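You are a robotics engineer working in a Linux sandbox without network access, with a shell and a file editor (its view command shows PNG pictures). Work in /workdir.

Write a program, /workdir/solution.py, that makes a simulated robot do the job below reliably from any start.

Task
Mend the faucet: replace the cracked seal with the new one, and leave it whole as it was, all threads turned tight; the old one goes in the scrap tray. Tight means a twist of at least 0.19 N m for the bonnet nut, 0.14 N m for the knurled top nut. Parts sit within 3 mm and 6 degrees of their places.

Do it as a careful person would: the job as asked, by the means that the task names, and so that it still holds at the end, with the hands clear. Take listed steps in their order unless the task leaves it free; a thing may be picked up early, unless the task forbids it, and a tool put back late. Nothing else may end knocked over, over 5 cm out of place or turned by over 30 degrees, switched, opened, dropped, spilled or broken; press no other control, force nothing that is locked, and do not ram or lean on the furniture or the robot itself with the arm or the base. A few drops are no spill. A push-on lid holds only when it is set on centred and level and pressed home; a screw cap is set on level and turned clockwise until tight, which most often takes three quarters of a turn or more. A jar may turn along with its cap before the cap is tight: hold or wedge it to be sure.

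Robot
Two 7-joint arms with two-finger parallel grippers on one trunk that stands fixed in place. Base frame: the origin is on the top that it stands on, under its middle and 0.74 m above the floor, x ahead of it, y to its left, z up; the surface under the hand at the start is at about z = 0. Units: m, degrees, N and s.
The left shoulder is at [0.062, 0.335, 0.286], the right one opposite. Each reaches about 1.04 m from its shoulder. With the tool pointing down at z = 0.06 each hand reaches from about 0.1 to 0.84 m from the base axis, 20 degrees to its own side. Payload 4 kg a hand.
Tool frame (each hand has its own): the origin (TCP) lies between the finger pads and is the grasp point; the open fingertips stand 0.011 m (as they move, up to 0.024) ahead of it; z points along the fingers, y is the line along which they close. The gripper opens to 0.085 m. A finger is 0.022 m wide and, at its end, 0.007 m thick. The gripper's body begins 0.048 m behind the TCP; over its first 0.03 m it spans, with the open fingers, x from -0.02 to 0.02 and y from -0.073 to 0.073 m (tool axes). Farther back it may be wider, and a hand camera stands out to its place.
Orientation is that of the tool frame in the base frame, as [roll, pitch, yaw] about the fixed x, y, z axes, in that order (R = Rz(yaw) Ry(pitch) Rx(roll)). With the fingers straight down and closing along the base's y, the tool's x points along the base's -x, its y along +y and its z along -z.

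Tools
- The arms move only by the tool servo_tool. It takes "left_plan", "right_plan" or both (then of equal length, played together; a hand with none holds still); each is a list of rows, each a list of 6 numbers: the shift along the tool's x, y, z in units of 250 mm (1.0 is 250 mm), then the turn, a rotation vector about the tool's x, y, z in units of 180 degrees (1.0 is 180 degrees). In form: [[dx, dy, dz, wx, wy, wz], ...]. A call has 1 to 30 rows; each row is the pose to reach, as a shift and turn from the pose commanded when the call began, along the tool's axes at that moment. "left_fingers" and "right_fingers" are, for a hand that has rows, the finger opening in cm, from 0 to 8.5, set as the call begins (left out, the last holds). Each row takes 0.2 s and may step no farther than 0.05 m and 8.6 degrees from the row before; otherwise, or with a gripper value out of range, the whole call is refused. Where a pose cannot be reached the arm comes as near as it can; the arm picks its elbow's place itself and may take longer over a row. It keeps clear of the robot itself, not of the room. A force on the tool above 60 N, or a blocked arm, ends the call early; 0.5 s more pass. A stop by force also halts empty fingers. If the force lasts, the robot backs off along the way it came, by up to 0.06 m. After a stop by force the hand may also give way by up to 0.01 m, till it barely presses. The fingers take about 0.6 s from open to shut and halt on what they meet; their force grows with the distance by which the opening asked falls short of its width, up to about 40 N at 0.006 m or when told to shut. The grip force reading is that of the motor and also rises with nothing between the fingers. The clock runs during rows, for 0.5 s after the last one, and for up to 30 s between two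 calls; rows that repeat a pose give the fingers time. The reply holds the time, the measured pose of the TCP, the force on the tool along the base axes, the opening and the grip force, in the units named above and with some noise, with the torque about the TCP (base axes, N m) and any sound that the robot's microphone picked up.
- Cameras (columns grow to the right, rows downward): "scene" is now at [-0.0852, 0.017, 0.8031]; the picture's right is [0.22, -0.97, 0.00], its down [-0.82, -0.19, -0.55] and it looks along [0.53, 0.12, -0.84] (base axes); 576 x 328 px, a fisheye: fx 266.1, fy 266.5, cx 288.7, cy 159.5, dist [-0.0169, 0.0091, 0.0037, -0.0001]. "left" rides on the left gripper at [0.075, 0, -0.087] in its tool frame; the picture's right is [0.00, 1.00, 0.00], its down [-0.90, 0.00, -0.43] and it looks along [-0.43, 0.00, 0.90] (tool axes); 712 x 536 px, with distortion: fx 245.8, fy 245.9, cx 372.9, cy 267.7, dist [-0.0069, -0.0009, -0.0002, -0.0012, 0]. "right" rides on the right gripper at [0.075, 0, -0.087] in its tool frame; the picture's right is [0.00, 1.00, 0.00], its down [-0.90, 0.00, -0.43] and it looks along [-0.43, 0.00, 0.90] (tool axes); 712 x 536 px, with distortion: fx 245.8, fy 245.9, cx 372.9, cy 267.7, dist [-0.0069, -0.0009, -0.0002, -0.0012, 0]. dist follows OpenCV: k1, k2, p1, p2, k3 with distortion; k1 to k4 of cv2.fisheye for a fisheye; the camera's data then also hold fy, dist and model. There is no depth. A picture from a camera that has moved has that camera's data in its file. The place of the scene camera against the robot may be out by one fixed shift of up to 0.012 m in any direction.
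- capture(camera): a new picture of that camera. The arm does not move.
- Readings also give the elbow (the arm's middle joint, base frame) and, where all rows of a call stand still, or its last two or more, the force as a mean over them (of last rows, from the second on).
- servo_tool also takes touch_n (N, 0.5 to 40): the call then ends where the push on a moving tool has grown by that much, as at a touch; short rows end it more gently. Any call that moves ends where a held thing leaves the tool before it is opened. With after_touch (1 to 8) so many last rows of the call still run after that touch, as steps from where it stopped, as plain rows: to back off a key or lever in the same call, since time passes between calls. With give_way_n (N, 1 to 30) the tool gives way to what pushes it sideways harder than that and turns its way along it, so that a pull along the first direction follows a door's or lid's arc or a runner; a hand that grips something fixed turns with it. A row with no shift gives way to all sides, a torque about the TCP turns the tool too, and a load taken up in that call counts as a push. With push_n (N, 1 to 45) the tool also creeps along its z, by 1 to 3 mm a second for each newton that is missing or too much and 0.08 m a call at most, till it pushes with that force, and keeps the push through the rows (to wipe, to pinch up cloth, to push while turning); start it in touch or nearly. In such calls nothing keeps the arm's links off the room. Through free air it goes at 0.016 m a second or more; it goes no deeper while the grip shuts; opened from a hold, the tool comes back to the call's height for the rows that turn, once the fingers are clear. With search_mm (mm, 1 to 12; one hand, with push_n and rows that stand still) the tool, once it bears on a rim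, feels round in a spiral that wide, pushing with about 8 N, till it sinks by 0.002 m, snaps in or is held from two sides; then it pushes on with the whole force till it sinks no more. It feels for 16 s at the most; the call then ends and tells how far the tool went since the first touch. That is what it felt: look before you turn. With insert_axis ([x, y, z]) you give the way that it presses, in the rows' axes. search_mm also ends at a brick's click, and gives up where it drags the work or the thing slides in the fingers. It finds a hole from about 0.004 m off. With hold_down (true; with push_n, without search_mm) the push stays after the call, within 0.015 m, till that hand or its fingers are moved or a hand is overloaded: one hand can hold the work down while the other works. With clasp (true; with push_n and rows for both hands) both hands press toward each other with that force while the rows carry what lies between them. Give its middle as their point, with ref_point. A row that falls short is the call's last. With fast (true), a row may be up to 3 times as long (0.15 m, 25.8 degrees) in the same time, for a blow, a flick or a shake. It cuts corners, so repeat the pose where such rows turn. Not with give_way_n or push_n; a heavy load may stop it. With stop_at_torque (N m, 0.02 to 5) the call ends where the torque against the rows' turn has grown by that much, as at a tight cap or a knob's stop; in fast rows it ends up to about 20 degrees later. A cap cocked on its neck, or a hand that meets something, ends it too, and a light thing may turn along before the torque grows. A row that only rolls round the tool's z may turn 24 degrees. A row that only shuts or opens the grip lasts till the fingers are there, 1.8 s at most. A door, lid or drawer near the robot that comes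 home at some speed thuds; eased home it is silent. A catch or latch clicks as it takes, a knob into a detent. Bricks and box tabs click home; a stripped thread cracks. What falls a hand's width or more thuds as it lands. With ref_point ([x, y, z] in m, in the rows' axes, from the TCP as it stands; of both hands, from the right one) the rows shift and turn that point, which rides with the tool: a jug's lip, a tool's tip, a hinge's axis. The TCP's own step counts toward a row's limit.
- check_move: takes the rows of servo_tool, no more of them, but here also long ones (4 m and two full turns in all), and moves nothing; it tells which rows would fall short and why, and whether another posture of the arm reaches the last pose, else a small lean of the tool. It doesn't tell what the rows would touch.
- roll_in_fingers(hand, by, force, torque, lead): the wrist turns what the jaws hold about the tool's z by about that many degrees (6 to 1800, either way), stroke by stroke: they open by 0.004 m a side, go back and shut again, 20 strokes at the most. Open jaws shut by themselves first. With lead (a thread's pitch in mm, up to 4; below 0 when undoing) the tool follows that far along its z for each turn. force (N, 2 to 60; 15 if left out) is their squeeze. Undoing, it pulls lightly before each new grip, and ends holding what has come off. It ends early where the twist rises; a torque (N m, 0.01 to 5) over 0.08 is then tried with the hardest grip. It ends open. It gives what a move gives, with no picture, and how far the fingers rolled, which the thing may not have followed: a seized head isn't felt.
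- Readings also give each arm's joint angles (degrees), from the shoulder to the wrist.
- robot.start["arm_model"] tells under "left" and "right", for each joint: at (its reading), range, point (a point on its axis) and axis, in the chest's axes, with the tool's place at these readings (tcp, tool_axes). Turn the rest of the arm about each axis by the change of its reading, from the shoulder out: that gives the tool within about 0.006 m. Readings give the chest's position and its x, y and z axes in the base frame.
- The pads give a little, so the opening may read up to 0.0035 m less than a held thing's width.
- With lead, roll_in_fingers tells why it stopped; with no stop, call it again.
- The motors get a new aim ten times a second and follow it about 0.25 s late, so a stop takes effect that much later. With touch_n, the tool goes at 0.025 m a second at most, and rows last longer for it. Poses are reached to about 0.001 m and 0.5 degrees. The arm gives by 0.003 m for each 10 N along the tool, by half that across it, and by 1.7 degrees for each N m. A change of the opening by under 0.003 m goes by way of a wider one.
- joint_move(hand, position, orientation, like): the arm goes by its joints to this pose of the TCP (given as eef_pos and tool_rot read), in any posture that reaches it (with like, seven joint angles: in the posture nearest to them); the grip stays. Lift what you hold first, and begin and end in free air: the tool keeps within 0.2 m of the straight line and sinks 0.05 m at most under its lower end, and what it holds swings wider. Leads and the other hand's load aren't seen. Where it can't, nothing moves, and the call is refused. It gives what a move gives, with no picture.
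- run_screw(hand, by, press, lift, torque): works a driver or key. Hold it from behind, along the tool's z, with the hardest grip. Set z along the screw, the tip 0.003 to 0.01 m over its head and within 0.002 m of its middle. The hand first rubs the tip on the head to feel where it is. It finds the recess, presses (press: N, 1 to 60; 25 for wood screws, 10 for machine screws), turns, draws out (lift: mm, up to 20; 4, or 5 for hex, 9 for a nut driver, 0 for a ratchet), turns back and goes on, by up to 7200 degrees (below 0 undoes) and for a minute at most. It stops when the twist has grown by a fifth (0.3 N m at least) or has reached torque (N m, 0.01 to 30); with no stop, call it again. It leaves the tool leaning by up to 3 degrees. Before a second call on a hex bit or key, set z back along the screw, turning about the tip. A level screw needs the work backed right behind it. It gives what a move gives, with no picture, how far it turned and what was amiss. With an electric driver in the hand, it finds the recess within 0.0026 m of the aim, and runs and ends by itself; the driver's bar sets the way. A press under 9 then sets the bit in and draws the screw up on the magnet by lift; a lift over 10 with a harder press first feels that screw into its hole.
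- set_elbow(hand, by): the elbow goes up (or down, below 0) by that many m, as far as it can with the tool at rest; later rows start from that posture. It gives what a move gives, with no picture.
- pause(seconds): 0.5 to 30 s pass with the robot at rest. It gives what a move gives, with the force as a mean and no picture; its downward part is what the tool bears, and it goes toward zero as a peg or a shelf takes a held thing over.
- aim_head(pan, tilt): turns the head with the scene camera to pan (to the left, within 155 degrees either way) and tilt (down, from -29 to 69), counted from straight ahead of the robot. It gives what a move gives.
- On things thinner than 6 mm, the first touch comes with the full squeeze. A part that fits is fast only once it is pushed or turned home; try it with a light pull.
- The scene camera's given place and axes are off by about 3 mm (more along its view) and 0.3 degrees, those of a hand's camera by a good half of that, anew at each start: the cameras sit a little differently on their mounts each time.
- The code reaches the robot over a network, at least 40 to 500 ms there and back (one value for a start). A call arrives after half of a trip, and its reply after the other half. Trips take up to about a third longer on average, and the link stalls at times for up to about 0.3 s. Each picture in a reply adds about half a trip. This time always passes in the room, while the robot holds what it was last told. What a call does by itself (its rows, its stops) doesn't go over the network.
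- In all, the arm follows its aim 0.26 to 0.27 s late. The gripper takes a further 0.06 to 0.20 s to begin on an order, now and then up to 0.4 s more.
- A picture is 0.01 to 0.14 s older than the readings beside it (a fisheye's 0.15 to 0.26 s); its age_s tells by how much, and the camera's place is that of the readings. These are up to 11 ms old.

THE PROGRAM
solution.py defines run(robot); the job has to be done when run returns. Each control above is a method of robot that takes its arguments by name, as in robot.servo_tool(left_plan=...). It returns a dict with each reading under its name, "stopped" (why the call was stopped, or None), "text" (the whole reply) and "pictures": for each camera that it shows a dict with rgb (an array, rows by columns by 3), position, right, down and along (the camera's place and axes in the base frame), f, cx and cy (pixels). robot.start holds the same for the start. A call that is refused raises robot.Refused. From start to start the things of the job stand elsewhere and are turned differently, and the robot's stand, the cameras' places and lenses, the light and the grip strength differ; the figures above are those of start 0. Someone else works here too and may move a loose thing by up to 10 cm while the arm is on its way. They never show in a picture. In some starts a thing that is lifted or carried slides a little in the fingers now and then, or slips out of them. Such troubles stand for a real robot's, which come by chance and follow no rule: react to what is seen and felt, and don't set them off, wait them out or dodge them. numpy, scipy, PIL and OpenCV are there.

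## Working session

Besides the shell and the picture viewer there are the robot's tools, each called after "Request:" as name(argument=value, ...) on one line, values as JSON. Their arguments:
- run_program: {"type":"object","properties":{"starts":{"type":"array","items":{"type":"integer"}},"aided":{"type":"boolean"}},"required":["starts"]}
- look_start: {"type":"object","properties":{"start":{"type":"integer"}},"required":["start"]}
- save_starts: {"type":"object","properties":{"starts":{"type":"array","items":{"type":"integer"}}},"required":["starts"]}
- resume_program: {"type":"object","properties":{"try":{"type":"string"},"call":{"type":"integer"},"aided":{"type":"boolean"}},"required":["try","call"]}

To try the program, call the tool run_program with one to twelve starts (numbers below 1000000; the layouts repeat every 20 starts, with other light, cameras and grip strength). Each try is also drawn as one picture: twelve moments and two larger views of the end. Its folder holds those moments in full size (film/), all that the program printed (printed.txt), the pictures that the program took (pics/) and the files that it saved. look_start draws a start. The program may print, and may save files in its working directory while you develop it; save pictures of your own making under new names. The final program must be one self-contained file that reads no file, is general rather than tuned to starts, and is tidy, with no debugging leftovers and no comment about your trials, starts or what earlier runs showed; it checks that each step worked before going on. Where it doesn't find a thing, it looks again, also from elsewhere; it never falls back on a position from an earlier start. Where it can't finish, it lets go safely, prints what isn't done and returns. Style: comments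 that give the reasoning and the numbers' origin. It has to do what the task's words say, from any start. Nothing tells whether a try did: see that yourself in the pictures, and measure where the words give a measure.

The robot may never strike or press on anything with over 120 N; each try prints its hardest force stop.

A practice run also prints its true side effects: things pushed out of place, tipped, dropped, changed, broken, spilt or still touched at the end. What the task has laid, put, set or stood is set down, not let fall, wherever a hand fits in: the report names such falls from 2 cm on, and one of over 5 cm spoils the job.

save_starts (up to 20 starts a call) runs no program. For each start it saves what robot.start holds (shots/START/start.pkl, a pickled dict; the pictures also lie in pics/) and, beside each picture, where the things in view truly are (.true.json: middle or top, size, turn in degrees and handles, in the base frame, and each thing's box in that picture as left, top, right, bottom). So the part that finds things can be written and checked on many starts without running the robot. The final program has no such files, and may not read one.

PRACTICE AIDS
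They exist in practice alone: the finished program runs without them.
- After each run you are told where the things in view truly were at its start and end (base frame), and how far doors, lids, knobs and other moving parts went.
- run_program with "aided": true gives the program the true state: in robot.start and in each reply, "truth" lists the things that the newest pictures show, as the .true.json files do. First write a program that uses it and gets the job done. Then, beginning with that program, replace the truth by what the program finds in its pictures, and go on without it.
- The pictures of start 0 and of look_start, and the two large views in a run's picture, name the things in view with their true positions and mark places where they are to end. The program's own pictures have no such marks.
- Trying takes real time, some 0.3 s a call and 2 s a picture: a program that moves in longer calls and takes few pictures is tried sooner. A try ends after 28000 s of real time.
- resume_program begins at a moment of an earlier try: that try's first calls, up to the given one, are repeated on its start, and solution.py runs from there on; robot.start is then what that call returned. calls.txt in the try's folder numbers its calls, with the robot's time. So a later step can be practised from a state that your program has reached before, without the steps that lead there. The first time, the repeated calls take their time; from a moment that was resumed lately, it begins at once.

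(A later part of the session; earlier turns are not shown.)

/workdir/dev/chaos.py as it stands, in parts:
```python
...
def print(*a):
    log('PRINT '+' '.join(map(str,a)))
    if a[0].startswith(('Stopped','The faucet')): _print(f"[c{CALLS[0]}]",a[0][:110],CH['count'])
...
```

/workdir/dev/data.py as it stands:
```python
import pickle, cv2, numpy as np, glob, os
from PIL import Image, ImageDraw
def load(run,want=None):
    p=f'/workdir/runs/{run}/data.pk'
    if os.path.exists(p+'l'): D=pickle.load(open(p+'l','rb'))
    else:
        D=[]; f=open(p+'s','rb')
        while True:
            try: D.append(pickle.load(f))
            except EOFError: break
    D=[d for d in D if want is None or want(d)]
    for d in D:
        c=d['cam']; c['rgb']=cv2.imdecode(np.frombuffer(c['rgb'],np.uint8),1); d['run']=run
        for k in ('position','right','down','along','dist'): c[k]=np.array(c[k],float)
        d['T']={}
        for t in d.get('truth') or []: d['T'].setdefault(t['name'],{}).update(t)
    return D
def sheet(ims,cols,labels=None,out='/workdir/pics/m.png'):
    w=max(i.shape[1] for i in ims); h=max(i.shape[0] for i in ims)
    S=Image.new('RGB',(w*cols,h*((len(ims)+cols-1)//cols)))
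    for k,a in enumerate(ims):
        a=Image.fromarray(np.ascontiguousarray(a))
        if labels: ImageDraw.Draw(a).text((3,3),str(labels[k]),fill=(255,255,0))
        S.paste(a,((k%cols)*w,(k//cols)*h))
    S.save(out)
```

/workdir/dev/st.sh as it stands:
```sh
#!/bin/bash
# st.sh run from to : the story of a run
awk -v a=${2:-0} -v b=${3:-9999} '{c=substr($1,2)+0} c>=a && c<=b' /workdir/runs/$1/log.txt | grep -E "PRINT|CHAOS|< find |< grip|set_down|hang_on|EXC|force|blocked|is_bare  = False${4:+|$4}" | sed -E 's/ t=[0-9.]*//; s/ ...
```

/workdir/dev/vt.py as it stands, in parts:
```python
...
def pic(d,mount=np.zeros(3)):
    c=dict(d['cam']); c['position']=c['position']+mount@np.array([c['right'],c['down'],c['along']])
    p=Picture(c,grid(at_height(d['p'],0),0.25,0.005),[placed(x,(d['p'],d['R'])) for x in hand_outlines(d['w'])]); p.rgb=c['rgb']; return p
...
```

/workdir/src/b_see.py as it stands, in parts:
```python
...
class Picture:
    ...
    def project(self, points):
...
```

```bash
cd /workdir; cat dev/tail.py; cat dev/vt.py; ls runs | tail -20; ls runs/023_start63 | head -20
```

```text
# ================= DEV TAIL =================
import pickle, sys, traceback, time
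NAMES={'top nut':'knurled top nut','lever':'faucet lever','dome':'dome trim','bonnet nut':'bonnet nut','glide ring':'glide ring','spout':'swivel spout','cracked seal':'cracked seal','new seal':'new seal'}
CALLS=[0]; LAST=[{}]; JOB=[None]; TRUTH={}; NPIC=[0]; SAVE=[True]
def stack():
    f=sys._getframe(2); n=[]
    while f:
        c=f.f_code.co_name
        if c not in('wrapped','f','run','_run','persist','<module>','<listcomp>','<genexpr>') and f.f_code.co_filename==stack.__code__.co_filename: n.append(c)
        f=f.f_back
    return '<'.join(n[:5])
def fmt(x):
    if isinstance(x,Part): return x.name
    if isinstance(x,Plan): return f'Plan({fmt(x.pose)} hand yaw {yaw_of(x.hand[1]):.0f} lean {slant(-x.hand[1][:,2]):.0f} back {1000*np.linalg.norm(x.hand[0]-compose(x.pose,x.grasp.pose)[0]):.1f})'
    if isinstance(x,np.ndarray) and x.shape==(3,3): return f'[x{bearing(x[:,0]):.1f} sl{slant(x[:,2]):.0f}]'
    if isinstance(x,np.ndarray) and x.size<=4: return str((1000*x).round(1).tolist())
    if isinstance(x,tuple) and len(x)<=3: return '('+' '.join(map(fmt,x))+')'
    if isinstance(x,(float,np.floating)): return f'{x:.4g}'
    if isinstance(x,(bool,np.bool_,int,str,type(None))): return str(x)
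    return '.'
def log(text):
    a=JOB[0].arm if JOB[0] else None
    with open('log.txt','a') as f: f.write(f"c{CALLS[0]} t={LAST[0].get('time_s')} {text}"+(f" | p={fmt(a.pos)} F={a.force.tolist()} w={1000*a.width:.1f} J7={a.last_joint:.0f} el={LAST[0].get('left_elbow',[0,0,0])[2]}" if a else '')+'\n')
def truth_of(part):
    t=TRUTH.get(NAMES[part.name])
    if not t: return ''
    c=np.array(t['centre'])
    mid={'lever':[0.03,0,0.0085],'spout':[0.0685,0,0.0365]}.get(part.name,[0,0,part.height/2])
    return c,t,np.array(mid)
def versus(part,pose):
    r=truth_of(part)
    if not r or pose is None: return ''
    c,t,mid=r
    return f" ERR {fmt(placed(mid,pose)-c)} true {t['centre']} yaw {t['yaw']} tilt {t['tilt']}"
class Counting:
    def __init__(s,robot): s.r=robot; s.start=robot.start; s.Refused=robot.Refused
    def __getattr__(s,name):
        def f(**kw):
            try: r=getattr(s.r,name)(**kw)
            except s.Refused as e:
                log(f'REFUSED {name} {stack()} {e}'); raise
            CALLS[0]+=1
            if 'time_s' in r and 'left_eef_pos' in r: LAST[0]=r
            if name=='capture':
                TRUTH.clear()
                for t in r.get('truth') or []: TRUTH.setdefault(t['name'],{}).update(t)
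                j=JOB[0]; a=j.arm; b=j.bench; NPIC[0]+=1
                if SAVE[0]:
                    c=dict(r['pictures'][kw['camera']]); c['rgb']=cv2.imencode('.png',c['rgb'])[1].tobytes()
                    d=dict(tag=stack(),n=NPIC[0],cam=c,truth=r.get('truth'),p=a.pos,R=a.rot,w=a.width,call=CALLS[0],mount=j.eyes.mount_error,hold=(a.hold.part.name,a.hold.pose) if a.hold else None,
                        bench=dict(axis=b.axis,heading=b.heading,tray=b.tray,outline=b.outline,others=b.others.astype(np.float32)),parts={k:(p.on_post,p.pose,p.lost_at) for k,p in b.parts.items()})
                    with open('data.pks','ab') as g: pickle.dump(d,g)
                log(f"PIC {NPIC[0]} {stack()}"+(versus(a.hold.part,j.held_pose()) if a.hold else ''))
            else:
                extra=[l for l in r['text'].split('\n') if not l.startswith(('time_s','left_','right_','chest','head pan','left joints allow','right joints allow','stops so')) and 'as much as was asked' not in l and l.strip()]
                if extra and not (name=='check_move' and 'fall short' not in r['text']):
                    with open('log.txt','a') as g: g.write(f'c{CALLS[0]} !! {name} {stack()} '+' | '.join(extra)[:300]+'\n')
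            return r
        return f
def trace(cls,name,after=None,before=False):
    inner=getattr(cls,name)
    def wrapped(self,*a,**k):
        if before: log(f"> {name} {' '.join(map(fmt,a))}")
        r=inner(self,*a,**k)
        if not before: log(f"< {name} {' '.join(x for x in map(fmt,a) if x!='.')} = {fmt(r)}"+(after(self,a,r) if after else ''))
        return r
    setattr(cls,name,wrapped)
_fit=Shape.fit; SCORES=[]
def _logfit(s,*a,**k):
    r=_fit(s,*a,**k); SCORES.append(r); return r
Shape.fit=_logfit
def scores(n): return ' SC '+' '.join(f'{s:.2f}' for s,_ in SCORES[-n:])
for n in('remove','scrap','install','regroup','search','give_up','hang_on_peg','set_down','unscrew'): trace(Job,n,before=True)
trace(Job,'grip',lambda s,a,r:f' {fmt(s.held_pose())} lean {slant(-s.arm.rot[:,2]):.0f} yaw {yaw_of(s.arm.rot):.0f} work {s.arm.hold.kind in a[0].work_grasps}')
for n in('let_go','thread_holds','feel_axis'): trace(Job,n,lambda s,a,r:f' axis {fmt(s.bench.axis)} hd {s.bench.heading:.2f}' if not s.arm.hold and r is None else '')
trace(Job,'tighten',lambda s,a,r:f' T {s.arm.torque[2]}')
trace(Job,'slide_on',lambda s,a,r:f' foot {fmt(s.held_pose())}')
trace(Job,'feel_into',lambda s,a,r:f' foot {fmt(s.held_pose()[0])} taps {TAPS[0]}')
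TAPS=[0]; _hs=hole_search
def hole_search(step,count):
    TAPS[0]=0
    for o in _hs(step,count): TAPS[0]+=1; yield o
trace(Eyes,'find',lambda s,a,r:scores(6)+versus(a[0],r[1]))
trace(Eyes,'slide'); trace(Eyes,'is_bare'); trace(Eyes,'find_tray',lambda s,a,r:scores(1)+fmt(s.bench.tray)); trace(Eyes,'find_board',lambda s,a,r:scores(1))
_confirm=Eyes.confirm
def confirm(s,part):
    old=part.pose
    try: return _confirm(s,part)
    finally: log(f"< confirm {part.name}{scores(1)} off {fmt(SCORES[-1][1][0]-old[0])}{versus(part,SCORES[-1][1])}")
Eyes.confirm=confirm
_print=print
def print(*a): _print(f"[c{CALLS[0]}]",*a); log('PRINT '+' '.join(map(str,a)))
_init=Job.__init__
def init(s,robot): _init(s,robot); JOB[0]=s
Job.__init__=init
_run=run
def run(robot):
    t0=time.process_time()
    try: _run(Counting(robot))
    except Exception:
        log('EXC '+traceback.format_exc()); _print('EXC',traceback.format_exc()[-600:])
    log(f'END cpu {time.process_time()-t0:.0f}')
import sys,os,time,pickle,glob; sys.path.insert(0,'/workdir/dev')
from data import load, sheet
for _f in sorted(glob.glob('/workdir/src/[a-f]_*.py')):
    exec(open(_f).read())
N={'top nut':'knurled top nut','lever':'faucet lever','dome':'dome trim','bonnet nut':'bonnet nut','glide ring':'glide ring','spout':'swivel spout','cracked seal':'cracked seal','new seal':'new seal'}
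RUNS=sorted(os.path.basename(p) for p in glob.glob('/workdir/runs/01[56]_*'))
PARTS=make_parts()
def pic(d,mount=np.zeros(3)):
    c=dict(d['cam']); c['position']=c['position']+mount@np.array([c['right'],c['down'],c['along']])
    p=Picture(c,grid(at_height(d['p'],0),0.25,0.005),[placed(x,(d['p'],d['R'])) for x in hand_outlines(d['w'])]); p.rgb=c['rgb']; return p
def draw(p,shape,pose,h=60,size=300,at=None,im=None):
    foot,Q=pose; eye=Q.T@(p.position-foot); f=[n@eye>(n*shape.points).sum(1) for n in (shape.one,shape.other)]
    v=(f[0]!=f[1])|(f[0]&shape.sharp); uv=p.project(foot+shape.points@Q.T); c=uv.mean(0) if at is None else at
    if im is None: im=cv2.resize(cv2.getRectSubPix(p.rgb,(2*h,2*h),tuple(map(float,c))),(size,size),interpolation=cv2.INTER_CUBIC)
    for q,o in zip(uv[v],(f[0]!=f[1])[v]):
        x,y=((q-c+h)*size/(2*h)-0.5); cv2.circle(im,(int(round(x)),int(round(y))),1,(0,255,255) if o else (255,0,255),-1)
    return im
def true_pose(d,name=None):
    name=name or d['part']; t=d['T'].get(N[name])
    if not t: return None
    c=np.array(t['centre'])
    if name=='lever': Q=rot_z(t['yaw']+90); return c-Q@[0.03,0,0.0085],Q
    if name=='spout': Q=rot_z(t['yaw'])@rot_y(t['tilt']); return c-Q@[0.0685,0,0.0365],Q
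    return c-[0,0,t['size'][2]/2],np.eye(3)
019_start34
020_start0
021_start22
021_start26
021_start30
021_start34
021_start35
021_start43
021_start55
021_start56
022_start0
022_start35
023_start60
023_start62
023_start63
023_start65
023_start69
023_start71
023_start76
023_start77
calls.txt
data.pks
film
film.png
log.txt
pics
printed.txt
solution.py
```

```bash
cd /workdir; dev/st.sh 023_start63 0 9999 | tail -50
```

```text
c279 < find cracked seal [924,58,0] 0.247 = (0.91 ([922,56,-4] [x39.5 sl15])) ERR [1,-2,-8] true [0.92,0.06,0.009] yaw -45.0 tilt 180 
c281 PRINT the hand has no room at it | p=[927,158,189] w=85.3
c292 < find cracked seal [922,56,0] 0.247 = (0.91 ([920,56,-2] [x-15.7 sl12])) ERR [0,-2,-7] true [0.92,0.06,0.009] yaw -45.0 tilt 180 
c294 PRINT the hand has no room at it | p=[928,155,189] w=85.3
c305 < find cracked seal [920,56,0] 0.247 = (0.91 ([922,57,-2] [x115.1 sl14])) ERR [1,-1,-6] true [0.92,0.06,0.009] yaw -45.0 tilt 180 
c307 PRINT the hand has no room at it | p=[927,155,190] w=85.3
c318 < find cracked seal [922,57,0] 0.247 = (0.90 ([921,61,-1] [x175.1 sl12])) ERR [0,0,-5] true [0.92,0.06,0.009] yaw -45.0 tilt 180 
c320 PRINT the hand has no room at it | p=[926,157,190] w=85.3
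c331 < find cracked seal [921,61,0] 0.247 = (0.91 ([921,61,-1] [x-146.2 sl13])) ERR [0,0,-5] true [0.92,0.06,0.009] yaw -45.0 tilt 180 
c333 PRINT the hand has no room at it | p=[927,161,190] w=85.3
c344 < find cracked seal [921,61,0] 0.247 = (0.90 ([917,60,4] [x32.2 sl0])) ERR [-2,-0,0] true [0.92,0.06,0.009] yaw -45.0 tilt 180 
c352 < grip new seal ([624,-31,-0] [x0.0 sl0]) lean 38 yaw 0 work True  w=46.4
c375 < grip spout ([760,56,13] [x104.4 sl18]) lean 43 yaw 104 work True  w=18.7
c397 < grip glide ring ([424,59,0] [x-74.9 sl0]) lean 38 yaw -75 work True  w=46.7
c418 < grip bonnet nut ([278,64,19] [x-177.4 sl164]) lean 29 yaw -177 work False  w=48.6
c424 > set_down Plan(([424,59,21] [x18.2 sl60]) hand yaw -162 lean 75 back 0.0) 
c436 < find bonnet nut [425,60,0] 0.247 = (0.74 ([446,71,24] [x-160.7 sl90])) ERR [-1,1,-0] true [0.435,0.066,0.025] yaw 109.0 tilt 90 
c441 < grip bonnet nut ([446,72,24] [x-50.2 sl90]) lean 52 yaw -160 work False  w=49.0
c446 CHAOS drop bonnet nut | p=[422,63,189] w=53.0
c447 PRINT it has slipped out of the fingers | p=[422,63,189] w=0.2
c459 < find bonnet nut [422,63,0] 0.247 = (0.67 ([400,108,0] [x-75.8 sl0])) ERR [-0,0,0] true [0.401,0.108,0.014] yaw 125.0 tilt 0 
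c464 < grip bonnet nut ([400,108,0] [x-54.9 sl0]) lean 0 yaw -55 work True  w=50.2
c506 < grip dome ([559,224,0] [x-89.9 sl0]) lean 0 yaw -90 work True  w=48.1
c526 < grip lever ([499,119,0] [x120.5 sl0]) lean 0 yaw -60 work True  w=23.3
c531 CHAOS drop lever | p=[649,59,189] w=27.3
c532 PRINT it has slipped out of the fingers | p=[649,59,189] w=0.0
c545 < find lever [649,59,0] 0.247 = (0.55 ([759,19,16] [x-85.0 sl78])) ERR [0,-0,-2] true [0.77,-0.008,0.013] yaw -90.0 tilt 89 
c551 < find lever [770,11,0] 0.1 = (0.62 ([770,24,17] [x-86.1 sl180])) ERR [2,2,-4] true [0.77,-0.008,0.013] yaw -90.0 tilt 89 
c551 PRINT the hand has no room at it | p=[812,102,188] w=85.0
c564 < find lever [770,24,0] 0.247 = (0.66 ([770,24,17] [x-87.0 sl180])) ERR [2,2,-4] true [0.77,-0.008,0.013] yaw -90.0 tilt 89 
c564 PRINT the hand has no room at it | p=[810,116,190] w=85.0
c577 < find lever [770,24,0] 0.247 = (0.65 ([765,22,27] [x-84.7 sl163])) ERR [0,2,2] true [0.77,-0.008,0.013] yaw -90.0 tilt 89 
c577 PRINT the hand has no room at it | p=[810,115,191] w=85.0
c590 < find lever [765,22,0] 0.247 = (0.64 ([770,24,17] [x-87.2 sl180])) ERR [2,2,-4] true [0.77,-0.008,0.013] yaw -90.0 tilt 89 
c590 PRINT the hand has no room at it | p=[805,114,189] w=85.0
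c603 < find lever [770,24,0] 0.247 = (0.70 ([764,19,34] [x-82.8 sl163])) ERR [-0,1,6] true [0.77,-0.008,0.013] yaw -90.0 tilt 89 
c603 PRINT the hand has no room at it | p=[810,116,189] w=85.0
c616 < find lever [764,19,0] 0.247 = (0.60 ([768,24,8] [x-83.6 sl16])) ERR [0,1,-2] true [0.77,-0.008,0.013] yaw -90.0 tilt 89 
c621 PRINT the fingers do not get round it | p=[763,24,40] w=16.9
c634 < find lever [768,24,0] 0.247 = (0.55 ([766,21,27] [x-84.9 sl168])) ERR [0,1,1] true [0.77,-0.008,0.013] yaw -90.0 tilt 89 
c634 PRINT the hand has no room at it | p=[807,116,189] w=85.3
c647 < find lever [766,21,0] 0.247 = (0.54 ([770,23,17] [x-86.9 sl180])) ERR [2,2,-4] true [0.77,-0.008,0.013] yaw -90.0 tilt 89 
c647 PRINT the hand has no room at it | p=[807,114,189] w=85.3
c660 < find lever [770,23,0] 0.247 = (0.56 ([765,20,28] [x-84.6 sl162])) ERR [0,0,2] true [0.77,-0.008,0.013] yaw -90.0 tilt 89 
c660 PRINT the hand has no room at it | p=[810,113,189] w=85.3
c673 < find lever [765,20,0] 0.247 = (0.55 ([768,19,29] [x-83.8 sl167])) ERR [1,-0,2] true [0.77,-0.008,0.013] yaw -90.0 tilt 89 
c673 PRINT the hand has no room at it | p=[806,111,191] w=85.3
c686 < find lever [768,19,0] 0.247 = (0.58 ([765,19,30] [x-83.6 sl164])) ERR [0,0,3] true [0.77,-0.008,0.013] yaw -90.0 tilt 89 
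c686 PRINT the hand has no room at it | p=[810,111,190] w=85.3
c692 PRINT put on the lever; put on the top nut; take the hand away. | p=[690,146,221] w=85.3
```

```bash
cd /workdir; cat dev/data.py; cat > /tmp/v1.py <<'E'
exec(open('/workdir/dev/vt.py').read())
D=load('023_start63')
ims=[]
for d in D:
    if 546<=d['call']<=551 or 559<=d['call']<=564:
        p=pic(d,d['mount']); uv=p.project(np.array([0.77,0.0,0.013]))
        ims.append(cv2.resize(cv2.getRectSubPix(p.rgb,(160,160),tuple(map(float,uv))),(400,400),interpolation=cv2.INTER_CUBIC))
print(len(ims)); sheet(ims,3)
E
python3 /tmp/v1.py
```

```text
import pickle, cv2, numpy as np, glob, os
from PIL import Image, ImageDraw
def load(run,want=None):
    p=f'/workdir/runs/{run}/data.pk'
    if os.path.exists(p+'l'): D=pickle.load(open(p+'l','rb'))
    else:
        D=[]; f=open(p+'s','rb')
        while True:
            try: D.append(pickle.load(f))
            except EOFError: break
    D=[d for d in D if want is None or want(d)]
    for d in D:
        c=d['cam']; c['rgb']=cv2.imdecode(np.frombuffer(c['rgb'],np.uint8),1); d['run']=run
        for k in ('position','right','down','along','dist'): c[k]=np.array(c[k],float)
        d['T']={}
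        for t in d.get('truth') or []: d['T'].setdefault(t['name'],{}).update(t)
    return D
def sheet(ims,cols,labels=None,out='/workdir/pics/m.png'):
    w=max(i.shape[1] for i in ims); h=max(i.shape[0] for i in ims)
    S=Image.new('RGB',(w*cols,h*((len(ims)+cols-1)//cols)))
    for k,a in enumerate(ims):
        a=Image.fromarray(np.ascontiguousarray(a))
        if labels: ImageDraw.Draw(a).text((3,3),str(labels[k]),fill=(255,255,0))
        S.paste(a,((k%cols)*w,(k//cols)*h))
    S.save(out)
6
```

View /workdir/pics/m.png

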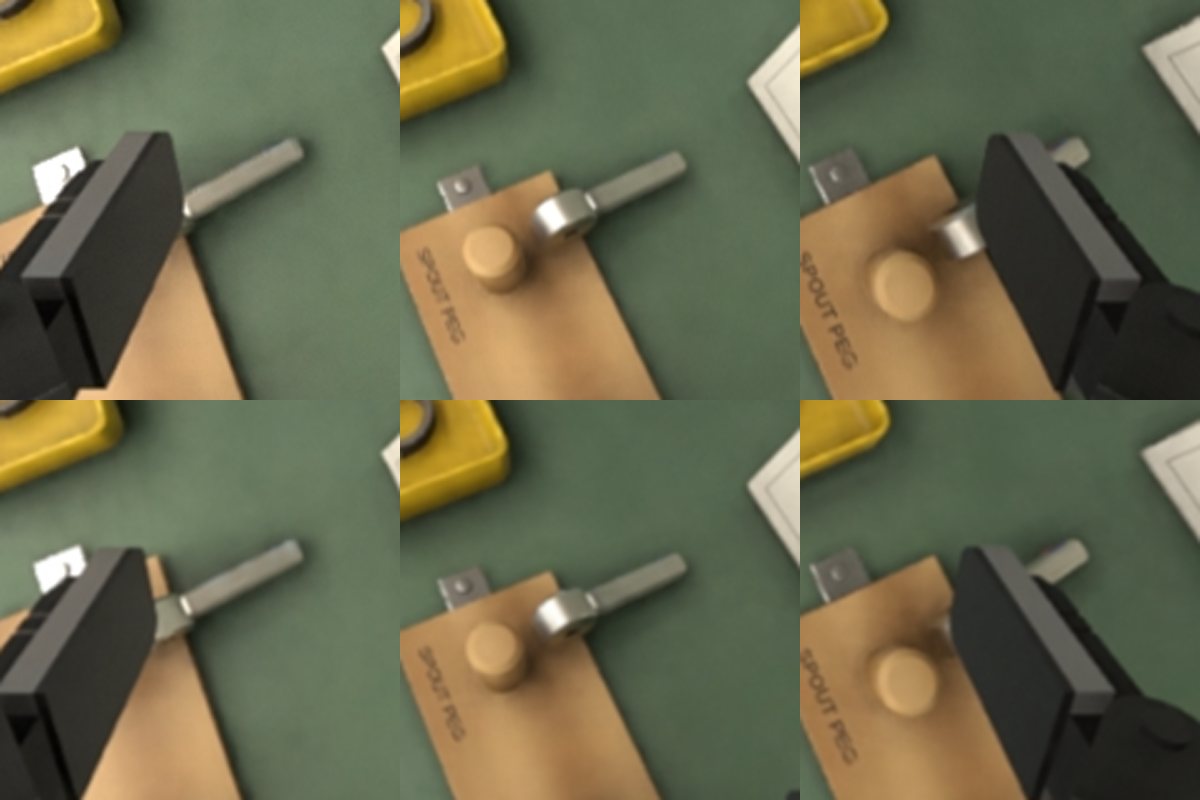

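```bash
cd /workdir; dev/st.sh 023_start69 0 9999 | tail -42
```

```text
c255 < grip new seal ([286,169,0] [x-105.1 sl0]) lean 38 yaw -105 work True  w=46.8
c285 < grip spout ([561,58,13] [x94.9 sl18]) lean 43 yaw 95 work True  w=18.8
c308 < grip glide ring ([359,-92,0] [x-30.1 sl0]) lean 38 yaw -30 work True  w=46.3
c313 CHAOS drop glide ring | p=[453,63,190] w=66.6
c314 PRINT it has slipped out of the fingers | p=[453,63,190] w=0.0
c326 < find glide ring [453,63,0] 0.247 = (1.14 ([332,54,0] [x124.5 sl0])) ERR [-0,0,-0] true [0.333,0.054,0.006] yaw 167.0 tilt 180 
c332 < find glide ring [332,54,0] 0.1 = (1.06 ([332,55,-0] [x-157.2 sl0])) ERR [-0,1,-0] true [0.333,0.054,0.006] yaw 167.0 tilt 180 
c337 PRINT the fingers do not get round it | p=[336,58,46] w=63.2
c349 < find glide ring [332,55,0] 0.247 = (0.96 ([332,55,0] [x136.5 sl0])) ERR [-0,1,-0] true [0.333,0.054,0.006] yaw 167.0 tilt 180 
c353 PRINT the fingers do not get round it | p=[328,54,36] w=63.5
c365 < find glide ring [332,55,0] 0.247 = (0.86 ([332,55,0] [x36.4 sl0])) ERR [-0,1,-0] true [0.333,0.054,0.006] yaw 167.0 tilt 180 
c369 PRINT the fingers do not get round it | p=[327,52,35] w=63.3
c381 < find glide ring [332,55,0] 0.247 = (0.75 ([332,55,0] [x62.2 sl0])) ERR [-0,1,-0] true [0.333,0.054,0.006] yaw 167.0 tilt 180 
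c386 PRINT the fingers do not get round it | p=[336,57,44] w=63.3
c398 < find glide ring [332,55,0] 0.247 = (0.73 ([447,60,53] [x4.9 sl0])) ERR [114,6,52] true [0.333,0.054,0.006] yaw 167.0 tilt 180 
c404 < find glide ring [447,60,0] 0.1 = (0.72 ([332,54,0] [x73.1 sl0])) ERR [-0,0,-0] true [0.333,0.054,0.006] yaw 167.0 tilt 180 
c410 PRINT the fingers do not get round it | p=[326,53,35] w=63.3
c422 < find glide ring [332,54,0] 0.247 = (0.72 ([447,60,53] [x4.9 sl0])) ERR [114,6,52] true [0.333,0.054,0.006] yaw 167.0 tilt 180 
c428 < find glide ring [447,60,0] 0.1 = (0.70 ([449,61,53] [x4.9 sl0])) ERR [116,7,52] true [0.333,0.054,0.006] yaw 167.0 tilt 180 
c433 PRINT the fingers do not get round it | p=[451,61,79] w=36.0
c445 < find glide ring [449,61,0] 0.247 = (0.62 ([332,54,0] [x151.7 sl0])) ERR [-0,0,-0] true [0.333,0.054,0.006] yaw 167.0 tilt 180 
c451 < find glide ring [332,54,0] 0.1 = (0.54 ([332,55,0] [x-142.4 sl0])) ERR [-0,1,-0] true [0.333,0.054,0.006] yaw 167.0 tilt 180 
c455 PRINT the fingers do not get round it | p=[328,56,37] w=63.3
c467 < find glide ring [332,55,0] 0.247 = (0.47 ([332,55,0] [x82.1 sl0])) ERR [-0,1,-0] true [0.333,0.054,0.006] yaw 167.0 tilt 180 
c473 < find glide ring [332,55,0] 0.39 = (0.55 ([332,54,0] [x172.0 sl0])) ERR [-0,0,-0] true [0.333,0.054,0.006] yaw 167.0 tilt 180 
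c479 < find glide ring [332,54,0] 0.1 = (0.46 ([332,55,0] [x141.0 sl0])) ERR [-0,1,-0] true [0.333,0.054,0.006] yaw 167.0 tilt 180 
c485 < find glide ring [582,55,0] 0.39 = (0.37 ([331,54,0] [x149.6 sl0])) ERR [-1,0,-0] true [0.333,0.054,0.006] yaw 167.0 tilt 180 
c491 < find glide ring [332,305,0] 0.39 = (0.55 ([332,55,0] [x17.9 sl0])) ERR [-0,1,-0] true [0.333,0.054,0.006] yaw 167.0 tilt 180 
c497 < find glide ring [332,55,0] 0.1 = (0.49 ([332,55,0] [x-110.7 sl0])) ERR [-0,1,-0] true [0.333,0.054,0.006] yaw 167.0 tilt 180 
c503 < find glide ring [82,55,0] 0.39 = (0.52 ([332,55,0] [x-122.5 sl0])) ERR [-0,1,-0] true [0.333,0.054,0.006] yaw 167.0 tilt 180 
c509 < find glide ring [332,55,0] 0.1 = (0.47 ([332,55,0] [x168.9 sl0])) ERR [-0,1,-0] true [0.333,0.054,0.006] yaw 167.0 tilt 180 
c514 !! servo_tool play<play<travel<hop<views stopped in row 4 (): the force on the tool passed its limit at 60 N (the readings are from after the stop)
c515 < find glide ring [332,-195,0] 0.39 = (0.37 ([332,59,0] [x55.8 sl0])) ERR [-0,5,-0] true [0.333,0.054,0.006] yaw 167.0 tilt 180 
c515 PRINT it is nowhere but where the fingers have missed it | p=[315,-205,295] w=85.3
c527 < find glide ring [332,55,0] 0.247 = (1.08 ([332,54,0] [x-37.3 sl0])) ERR [-0,0,-0] true [0.333,0.054,0.006] yaw 167.0 tilt 180 
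c532 PRINT the fingers do not get round it | p=[337,58,45] w=63.3
c544 < find glide ring [332,54,0] 0.247 = (0.95 ([332,55,0] [x-23.2 sl0])) ERR [-0,1,-0] true [0.333,0.054,0.006] yaw 167.0 tilt 180 
c549 PRINT the fingers do not get round it | p=[329,54,66] w=63.8
c561 < find glide ring [332,55,0] 0.247 = (0.77 ([332,55,0] [x-82.4 sl0])) ERR [-0,1,-0] true [0.333,0.054,0.006] yaw 167.0 tilt 180 
c565 !! servo_tool play<play<move<grip<fetch the left forearm leant on something,up to 33 N | hardest press of base,trunk or arm so far: 32 N | stopped in row 4 (): the a
c565 PRINT stopped in row 4 (): the arm was blocked
c571 PRINT put on the glide ring; put on the bonnet nut; put on the dome; put on the lever; put on the top nut; take the hand away. | p=[327,55,189] w=71.3
```

```bash
cd /workdir; dev/st.sh 023_start77 0 9999 | tail -48
```

```text
c296 PRINT it has slipped out of the fingers | p=[395,58,208] w=0.0
c310 < find spout [395,58,0] 0.247 = (0.44 ([711,-51,9] [x167.6 sl77])) ERR [159,-189,-56] true [0.478,0.118,0.072] yaw 82.0 tilt 58 
c317 < find spout [650,-69,0] 0.1 = (0.35 ([804,-190,24] [x147.3 sl90])) ERR [288,-240,-54] true [0.478,0.118,0.072] yaw 82.0 tilt 58 
c323 < find spout [395,58,0] 0.39 = (0.45 ([449,55,101] [x74.8 sl53])) ERR [-1,2,-2] true [0.478,0.118,0.072] yaw 82.0 tilt 58 
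c329 < find spout [472,109,0] 0.1 = (0.38 ([673,110,24] [x-170.1 sl90])) ERR [134,-55,-54] true [0.478,0.118,0.072] yaw 82.0 tilt 58 
c335 < find spout [645,58,0] 0.39 = (0.42 ([350,-89,24] [x30.7 sl90])) ERR [-50,-203,-54] true [0.478,0.118,0.072] yaw 82.0 tilt 58 
c343 < find spout [414,-88,0] 0.1 = (0.30 ([475,-118,24] [x-157.9 sl90])) ERR [-79,-228,-54] true [0.478,0.118,0.072] yaw 82.0 tilt 58 
c349 < find spout [395,308,0] 0.39 = (0.63 ([433,-232,24] [x59.8 sl90])) ERR [-42,-273,-54] true [0.478,0.118,0.072] yaw 82.0 tilt 58 
c358 < find spout [433,-168,0] 0.1 = (0.33 ([465,-99,24] [x-147.7 sl90])) ERR [-89,-222,-54] true [0.478,0.118,0.072] yaw 82.0 tilt 58 
c364 < find spout [145,58,0] 0.39 = (0.54 ([581,57,10] [x149.1 sl71])) ERR [62,4,-48] true [0.478,0.118,0.072] yaw 82.0 tilt 58 
c370 < find spout [549,111,0] 0.1 = (0.35 ([453,51,85] [x72.4 sl50])) ERR [-2,1,-16] true [0.478,0.118,0.072] yaw 82.0 tilt 58 
c376 < find spout [395,-191,0] 0.39 = (0.69 ([894,-401,38] [x-179.3 sl101])) ERR [353,-555,-59] true [0.478,0.118,0.072] yaw 82.0 tilt 58 
c382 < find spout [843,-432,0] 0.1 = (0.80 ([980,-330,24] [x162.1 sl90])) ERR [426,-461,-54] true [0.478,0.118,0.072] yaw 82.0 tilt 58 
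c382 PRINT the hand has no room at it | p=[397,-190,370] w=85.0
c396 < find spout [980,-330,0] 0.247 = (0.87 ([841,-301,9] [x83.4 sl38])) ERR [392,-348,-51] true [0.478,0.118,0.072] yaw 82.0 tilt 58 
c402 < find spout [865,-242,0] 0.1 = (0.78 ([833,-271,24] [x87.1 sl90])) ERR [395,-323,-54] true [0.478,0.118,0.072] yaw 82.0 tilt 58 
c402 PRINT the hand has no room at it | p=[369,-148,436] w=85.0
c416 < find spout [833,-271,0] 0.247 = (0.57 ([890,-160,24] [x176.0 sl90])) ERR [346,-237,-54] true [0.478,0.118,0.072] yaw 82.0 tilt 58 
c422 < find spout [836,-125,0] 0.1 = (0.40 ([758,71,28] [x-104.0 sl90])) ERR [228,-103,-50] true [0.478,0.118,0.072] yaw 82.0 tilt 58 
c429 < find spout [833,-271,0] 0.39 = (0.37 ([1138,-362,24] [x-117.1 sl90])) ERR [661,-558,-54] true [0.478,0.118,0.072] yaw 82.0 tilt 58 
c435 < find spout [1083,-271,0] 0.39 = (0.57 ([753,82,28] [x-84.5 sl90])) ERR [245,-106,-50] true [0.478,0.118,0.072] yaw 82.0 tilt 58 
c441 < find spout [726,24,0] 0.1 = (0.38 ([560,-76,28] [x29.6 sl84])) ERR [158,-193,-59] true [0.478,0.118,0.072] yaw 82.0 tilt 58 
c447 < find spout [833,-21,0] 0.39 = (0.57 ([515,-270,5] [x-97.8 sl60])) ERR [-3,-453,-56] true [0.478,0.118,0.072] yaw 82.0 tilt 58 
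c453 < find spout [480,-323,0] 0.1 = (0.53 ([525,-307,24] [x-16.7 sl90])) ERR [123,-410,-54] true [0.478,0.118,0.072] yaw 82.0 tilt 58 
c453 PRINT the hand has no room at it | p=[863,72,412] w=85.0
c467 < find spout [525,-307,0] 0.247 = (1.04 ([823,-458,40] [x114.6 sl114])) ERR [286,-528,-48] true [0.478,0.118,0.072] yaw 82.0 tilt 58 
c473 < find spout [773,-419,0] 0.1 = (0.84 ([725,-493,24] [x65.6 sl90])) ERR [242,-533,-54] true [0.478,0.118,0.072] yaw 82.0 tilt 58 
c473 PRINT the hand has no room at it | p=[576,162,460] w=85.0
c487 < find spout [725,-493,0] 0.247 = (0.62 ([641,-525,22] [x139.5 sl98])) ERR [87,-626,-51] true [0.478,0.118,0.072] yaw 82.0 tilt 58 
c493 < find spout [578,-512,0] 0.1 = (0.37 ([748,-494,24] [x161.7 sl90])) ERR [193,-626,-54] true [0.478,0.118,0.072] yaw 82.0 tilt 58 
c500 < find spout [725,-493,0] 0.39 = (0.81 ([452,-310,8] [x-160.5 sl98])) ERR [-75,-483,-41] true [0.478,0.118,0.072] yaw 82.0 tilt 58 
c507 < find spout [412,-357,0] 0.1 = (0.62 ([383,-339,5] [x104.7 sl76])) ERR [-145,-400,-51] true [0.478,0.118,0.072] yaw 82.0 tilt 58 
c507 PRINT the hand has no room at it | p=[448,-359,260] w=85.2
c518 !! servo_tool play<play<travel<hop<views stopped in row 8 (): the force on the tool passed its limit at 63 N (the readings are from after the stop)
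c522 < find spout [383,-339,0] 0.247 = (0.37 ([138,-526,31] [x-178.9 sl123])) ERR [-410,-615,-51] true [0.478,0.118,0.072] yaw 82.0 tilt 58 
c523 !! servo_tool play<play<travel<hop<views the left wrist leant on something,up to 33 N | stopped in row 7 (right hand): the arm was blocked (hand on the other arm)
c528 < find spout [383,-339,0] 0.39 = (0.58 ([750,7,28] [x-151.4 sl90])) ERR [194,-111,-50] true [0.478,0.118,0.072] yaw 82.0 tilt 58 
c534 < find spout [686,8,0] 0.1 = (0.38 ([457,-48,24] [x-36.9 sl90])) ERR [55,-178,-54] true [0.478,0.118,0.072] yaw 82.0 tilt 58 
c542 < find spout [633,-339,0] 0.39 = (0.34 ([970,-526,24] [x-15.1 sl90])) ERR [567,-627,-54] true [0.478,0.118,0.072] yaw 82.0 tilt 58 
c548 < find spout [383,-89,0] 0.39 = (0.42 ([646,77,24] [x-110.2 sl90])) ERR [179,-117,-54] true [0.478,0.118,0.072] yaw 82.0 tilt 58 
c554 < find spout [657,14,0] 0.1 = (0.37 ([452,-50,24] [x-35.3 sl90])) ERR [51,-177,-54] true [0.478,0.118,0.072] yaw 82.0 tilt 58 
c561 < find spout [133,-339,0] 0.39 = (0.70 ([626,-87,5] [x-153.4 sl102])) ERR [71,-204,-54] true [0.478,0.118,0.072] yaw 82.0 tilt 58 
c567 < find spout [562,-84,0] 0.1 = (0.83 ([466,-214,24] [x41.2 sl90])) ERR [16,-259,-54] true [0.478,0.118,0.072] yaw 82.0 tilt 58 
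c567 PRINT the hand has no room at it | p=[157,-269,313] w=85.2
c571 PRINT the pose is out of reach | p=[159,-268,313] w=85.2
c575 PRINT the pose is out of reach | p=[159,-268,313] w=85.2
c579 PRINT the pose is out of reach | p=[159,-268,313] w=85.2
c584 PRINT put on the spout; put on the glide ring; put on the bonnet nut; put on the dome; put on the lever; put on the top nut; take the hand away. | p=[159,-268,313] w
```

```bash
cd /workdir; dev/st.sh 023_start76 0 9999 | tail -40; cat > /tmp/v1.py <<'E'
exec(open('/workdir/dev/vt.py').read())
ims=[]
for run,a,b,at in (('023_start77',297,310,[0.47,0.1,0.07]),('023_start69',315,326,[0.36,0.055,0.03])):
  for d in load(run,lambda d:a<=d['call']<=b):
        p=pic(d,d['mount']); uv=p.project(np.array(at))
        ims.append(cv2.resize(cv2.getRectSubPix(p.rgb,(400,400),tuple(map(float,uv))),(400,400),interpolation=cv2.INTER_CUBIC))
print(len(ims)); sheet(ims,3)
E
python3 /tmp/v1.py
```

```text
c249 PRINT it has slipped out of the fingers | p=[648,114,190] w=0.0
c260 < find cracked seal [648,114,0] 0.247 = (0.60 ([649,109,9] [x9.3 sl0])) ERR [-0,-0,-0] true [0.65,0.11,0.014] yaw -167.0 tilt 0 
c268 PRINT it is not where it was | p=[646,107,107] w=64.2
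c279 < find cracked seal [649,109,0] 0.247 = (0.63 ([448,228,1] [x147.8 sl11])) ERR [-201,117,-7] true [0.65,0.11,0.014] yaw -167.0 tilt 0 
c285 < find cracked seal [448,227,0] 0.1 = (0.60 ([447,229,6] [x-107.9 sl16])) ERR [-202,117,-2] true [0.65,0.11,0.014] yaw -167.0 tilt 0 
c296 PRINT the fingers do not get round it | p=[455,223,34] w=0.2
c307 < find cracked seal [447,229,0] 0.247 = (0.63 ([433,253,1] [x7.0 sl14])) ERR [-216,142,-7] true [0.65,0.11,0.014] yaw -167.0 tilt 0 
c318 < grip cracked seal ([432,253,1] [x-58.9 sl15]) lean 26 yaw -60 work True  w=46.8
c323 > set_down Plan(([902,108,4] [x-30.0 sl0]) hand yaw -30 lean 38 back 0.0) 
c336 PRINT it is not where it was | p=[449,234,96] w=64.3
c348 < find new seal [448,230,0] 0.247 = (0.33 ([600,328,0] [x121.3 sl0])) ERR [-305,221,-4] true [0.906,0.107,0.009] yaw 170.0 tilt 0 
c354 < find new seal [448,230,0] 0.39 = (0.52 ([845,129,3] [x-162.7 sl39])) ERR [-57,22,-2] true [0.906,0.107,0.009] yaw 170.0 tilt 0 
c360 < find new seal [848,129,0] 0.1 = (0.53 ([881,80,4] [x79.5 sl0])) ERR [-24,-26,0] true [0.906,0.107,0.009] yaw 170.0 tilt 0 
c365 PRINT the fingers do not get round it | p=[876,83,32] w=18.5
c377 < find new seal [881,80,0] 0.247 = (0.93 ([895,107,2] [x-105.3 sl34])) ERR [-0,0,-2] true [0.899,0.107,0.009] yaw 179.0 tilt 0 
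c377 PRINT the hand has no room at it | p=[910,175,191] w=85.2
c389 < find new seal [895,107,0] 0.247 = (0.95 ([896,107,6] [x105.0 sl21])) ERR [-0,0,2] true [0.899,0.107,0.009] yaw 179.0 tilt 0 
c389 PRINT the hand has no room at it | p=[923,205,191] w=85.2
c401 < find new seal [896,107,0] 0.247 = (0.93 ([896,107,3] [x-96.6 sl27])) ERR [-0,0,-1] true [0.899,0.107,0.009] yaw 179.0 tilt 0 
c401 PRINT the hand has no room at it | p=[921,203,189] w=85.2
c413 < find new seal [896,107,0] 0.247 = (0.96 ([895,106,4] [x-120.8 sl30])) ERR [-0,0,-0] true [0.899,0.107,0.009] yaw 179.0 tilt 0 
c413 PRINT the hand has no room at it | p=[922,200,190] w=85.2
c425 < find new seal [895,106,0] 0.247 = (0.92 ([895,107,5] [x88.9 sl28])) ERR [-0,0,0] true [0.899,0.107,0.009] yaw 179.0 tilt 0 
c425 PRINT the hand has no room at it | p=[923,203,189] w=85.2
c437 < find new seal [895,107,0] 0.247 = (0.98 ([897,107,5] [x32.1 sl23])) ERR [0,0,1] true [0.899,0.107,0.009] yaw 179.0 tilt 0 
c437 PRINT the hand has no room at it | p=[923,200,190] w=85.2
c449 < find new seal [897,107,0] 0.247 = (0.94 ([901,108,8] [x164.1 sl31])) ERR [-0,0,3] true [0.899,0.107,0.009] yaw 179.0 tilt 0 
c453 PRINT the fingers do not get round it | p=[888,103,36] w=63.8
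c466 < find new seal [901,108,0] 0.247 = (0.81 ([899,107,4] [x-176.7 sl0])) ERR [0,0,0] true [0.899,0.107,0.009] yaw 179.0 tilt 0 
c471 < grip new seal ([899,107,4] [x-179.9 sl0]) lean 45 yaw -180 work False  w=50.5
c474 CHAOS drop new seal | p=[893,106,190] w=70.4
c475 PRINT it has slipped out of the fingers | p=[893,106,190] w=0.0
c487 < find new seal [893,106,0] 0.247 = (1.23 ([909,130,4] [x-35.9 sl0])) ERR [-0,-0,0] true [0.91,0.131,0.009] yaw 176.0 tilt 0 
c492 < grip new seal ([909,131,4] [x-29.9 sl0]) lean 38 yaw -30 work True  w=47.9
c503 PRINT it does not slide down to its seat | p=[649,115,45] w=47.7
c508 > set_down Plan(([484,185,0] [x-135.0 sl0]) hand yaw -135 lean 38 back 0.0) 
c524 < grip new seal ([484,184,0] [x-135.2 sl0]) lean 38 yaw -135 work True  w=47.8
c529 CHAOS drop new seal | p=[569,152,188] w=51.7
c530 PRINT it has slipped out of the fingers | p=[569,152,188] w=0.1
c536 PRINT put on the new seal; put on the spout; put on the glide ring; put on the bonnet nut; put on the dome; put on the lever; put on the top nut; take the hand away.
6
```

View /workdir/pics/m.png

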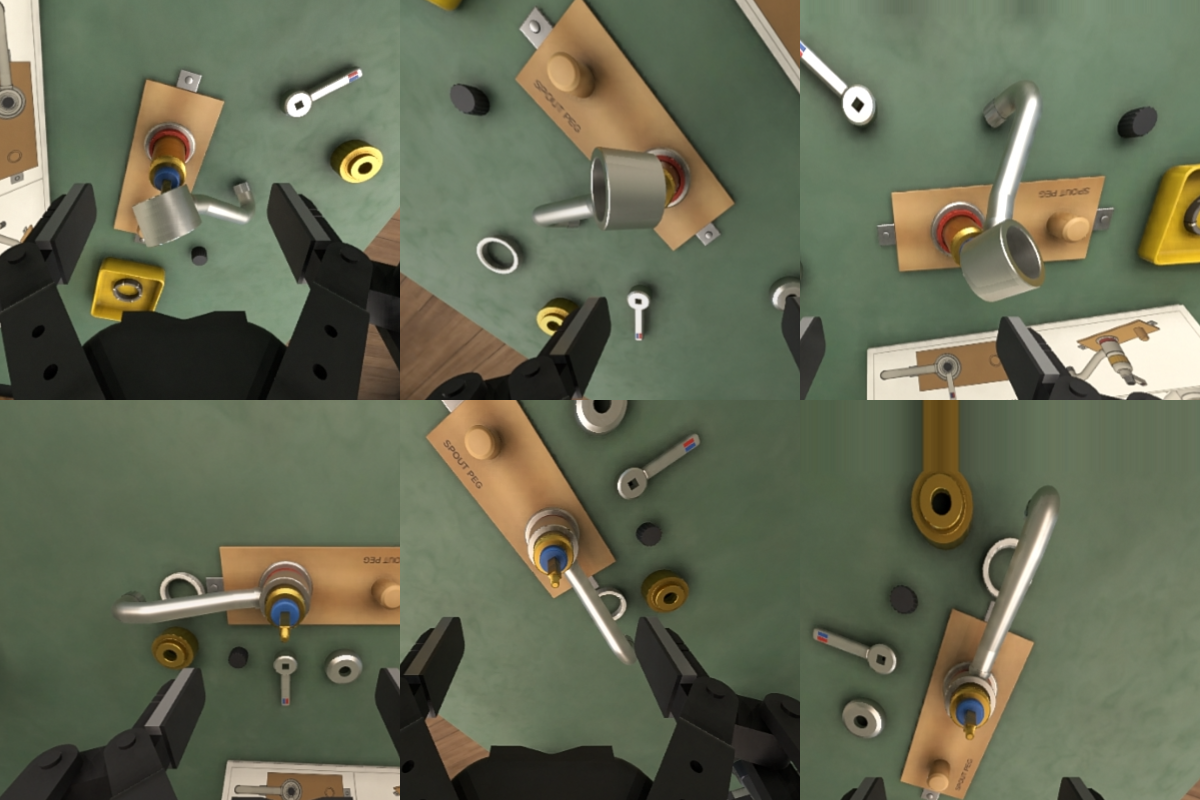

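```bash
cd /workdir; for r in runs/0[12]*; do if [ -f $r/log.txt ] && ! grep -q "CHAOS" $r/log.txt; then n=$(grep -cE "slipped|left the tool|slid in" $r/log.txt); echo -n "$(basename $r):$n "; fi; done; echo; for r in runs/01[5-9]* runs/02[0-3]*; do [ -f $r/log.txt ] && awk -v r=$(basename $r) '/CHAOS drop/{ch=substr($1,2)+0} /PRINT.*(slipped|left the tool|slid in)/{c=substr($1,2)+0; if (c-ch>3 || ch==0) {print r, $0; want=1}} want&&/< find /{print "      ", $0; want=0}' $r/log.txt; done | sed -E 's/ t=[0-9.]*//; s/ F=.*//; s/SC [0-9. ]*//; s/, /,/g' | cut -c1-200
```

```text
014_start0:0 015_start20:0 015_start21:0 015_start22:1 015_start23:0 015_start24:0 015_start25:0 015_start29:0 015_start33:0 015_start35:0 015_start36:0 015_start37:0 015_start39:0 016_start22:1 016_start26:0 016_start27:0 016_start28:1 016_start30:0 016_start31:0 016_start32:0 016_start34:0 016_start35:1 016_start38:0 016_start42:0 016_start43:0 017_start20:0 017_start22:2 017_start26:0 017_start28:0 017_start30:2 017_start34:0 017_start35:0 017_start43:0 020_start0:0 021_start22:2 021_start26:0 021_start30:0 021_start34:0 021_start35:1 021_start43:0 021_start55:2 021_start56:0 022_start0:0 022_start35:0 023_start62:1 
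017_start22 c360 PRINT put on the spout: it has slid in the fingers | p=[157.2,100.1,178.6]
017_start22 c486 PRINT put on the lever: it has slipped out of the fingers | p=[354.6,-10.5,190.5]
       c498 < find lever [354.6,-10.5,0.0] 0.247 = (0.7788 ([298.9,2.2,17.0] [x-6.7 sl180])) ERR [-0.3,-0.3,0.5] true [0.329,-0.001,0.008] yaw 83.0 tilt 178 | p=[354.7,-10.4,189.6]
017_start30 c81 PRINT take off the lever: it has slipped out of the fingers | p=[429.0,248.8,189.6]
       c92 < find lever [429.0,248.8,0.0] 0.247 = (0.6178 ([459.0,291.8,15.5] [x-87.5 sl100])) ERR [1.0,0.7,0.9] true [0.451,0.261,0.01] yaw 92.0 tilt 90 | p=[428.0,247.8,190.0]
021_start22 c330 PRINT put on the bonnet nut: it has slipped out of the fingers | p=[399.6,48.2,60.5]
       c342 < find bonnet nut [399.6,48.2,0.0] 0.247 = (0.685 ([197.5,-174.9,32.0] [x136.7 sl180])) ERR [-201.5,-222.9,4.0] true [0.399,0.048,0.014] yaw -23.0 tilt 0 | p=[399.6,48.3,189.6]
021_start35 c334 PRINT put on the bonnet nut: it has slipped out of the fingers | p=[651.1,59.9,131.3]
       c346 < find bonnet nut [651.1,59.9,0.0] 0.247 = (0.7272 ([886.0,87.9,19.3] [x-49.8 sl166])) ERR [233.1,29.6,-81.3] true [0.65,0.06,0.087] yaw 177.0 tilt 0 | p=[652.0,60.0,189.7]
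021_start55 c254 PRINT put the cracked seal in the tray: it has slipped out of the fingers | p=[905.9,61.4,188.8]
       c265 < find cracked seal [905.9,61.4,0.0] 0.247 = (0.9604 ([986.3,58.3,8.4] [x103.4 sl53])) ERR [13.6,-6.3,-13.6] true [0.969,0.066,0.025] yaw 67.0 tilt 133 | p=[701.0,128.1,189.9]
023_start60 c195 PRINT put the cracked seal in the tray: it has slipped out of the fingers | p=[498.3,64.3,57.4]
       c206 < find cracked seal [498.3,64.3,0.0] 0.247 = (0.5954 ([500.1,59.1,22.8] [x-11.8 sl0])) ERR [0.1,-0.9,-2.2] true [0.5,0.06,0.03] yaw -178.0 tilt 8 | p=[498.3,63.9,189.8]
023_start62 c92 PRINT take off the dome: it has slipped out of the fingers | p=[161.7,48.6,192.1]
       c103 < find dome [161.7,48.6,0.0] 0.247 = (0.6987 ([-84.7,268.9,21.1] [x111.5 sl95])) ERR [-251.1,-62.8,11.3] true [0.163,0.324,0.009] yaw 129.0 tilt 180 | p=[161.5,47.6,189.7]
```

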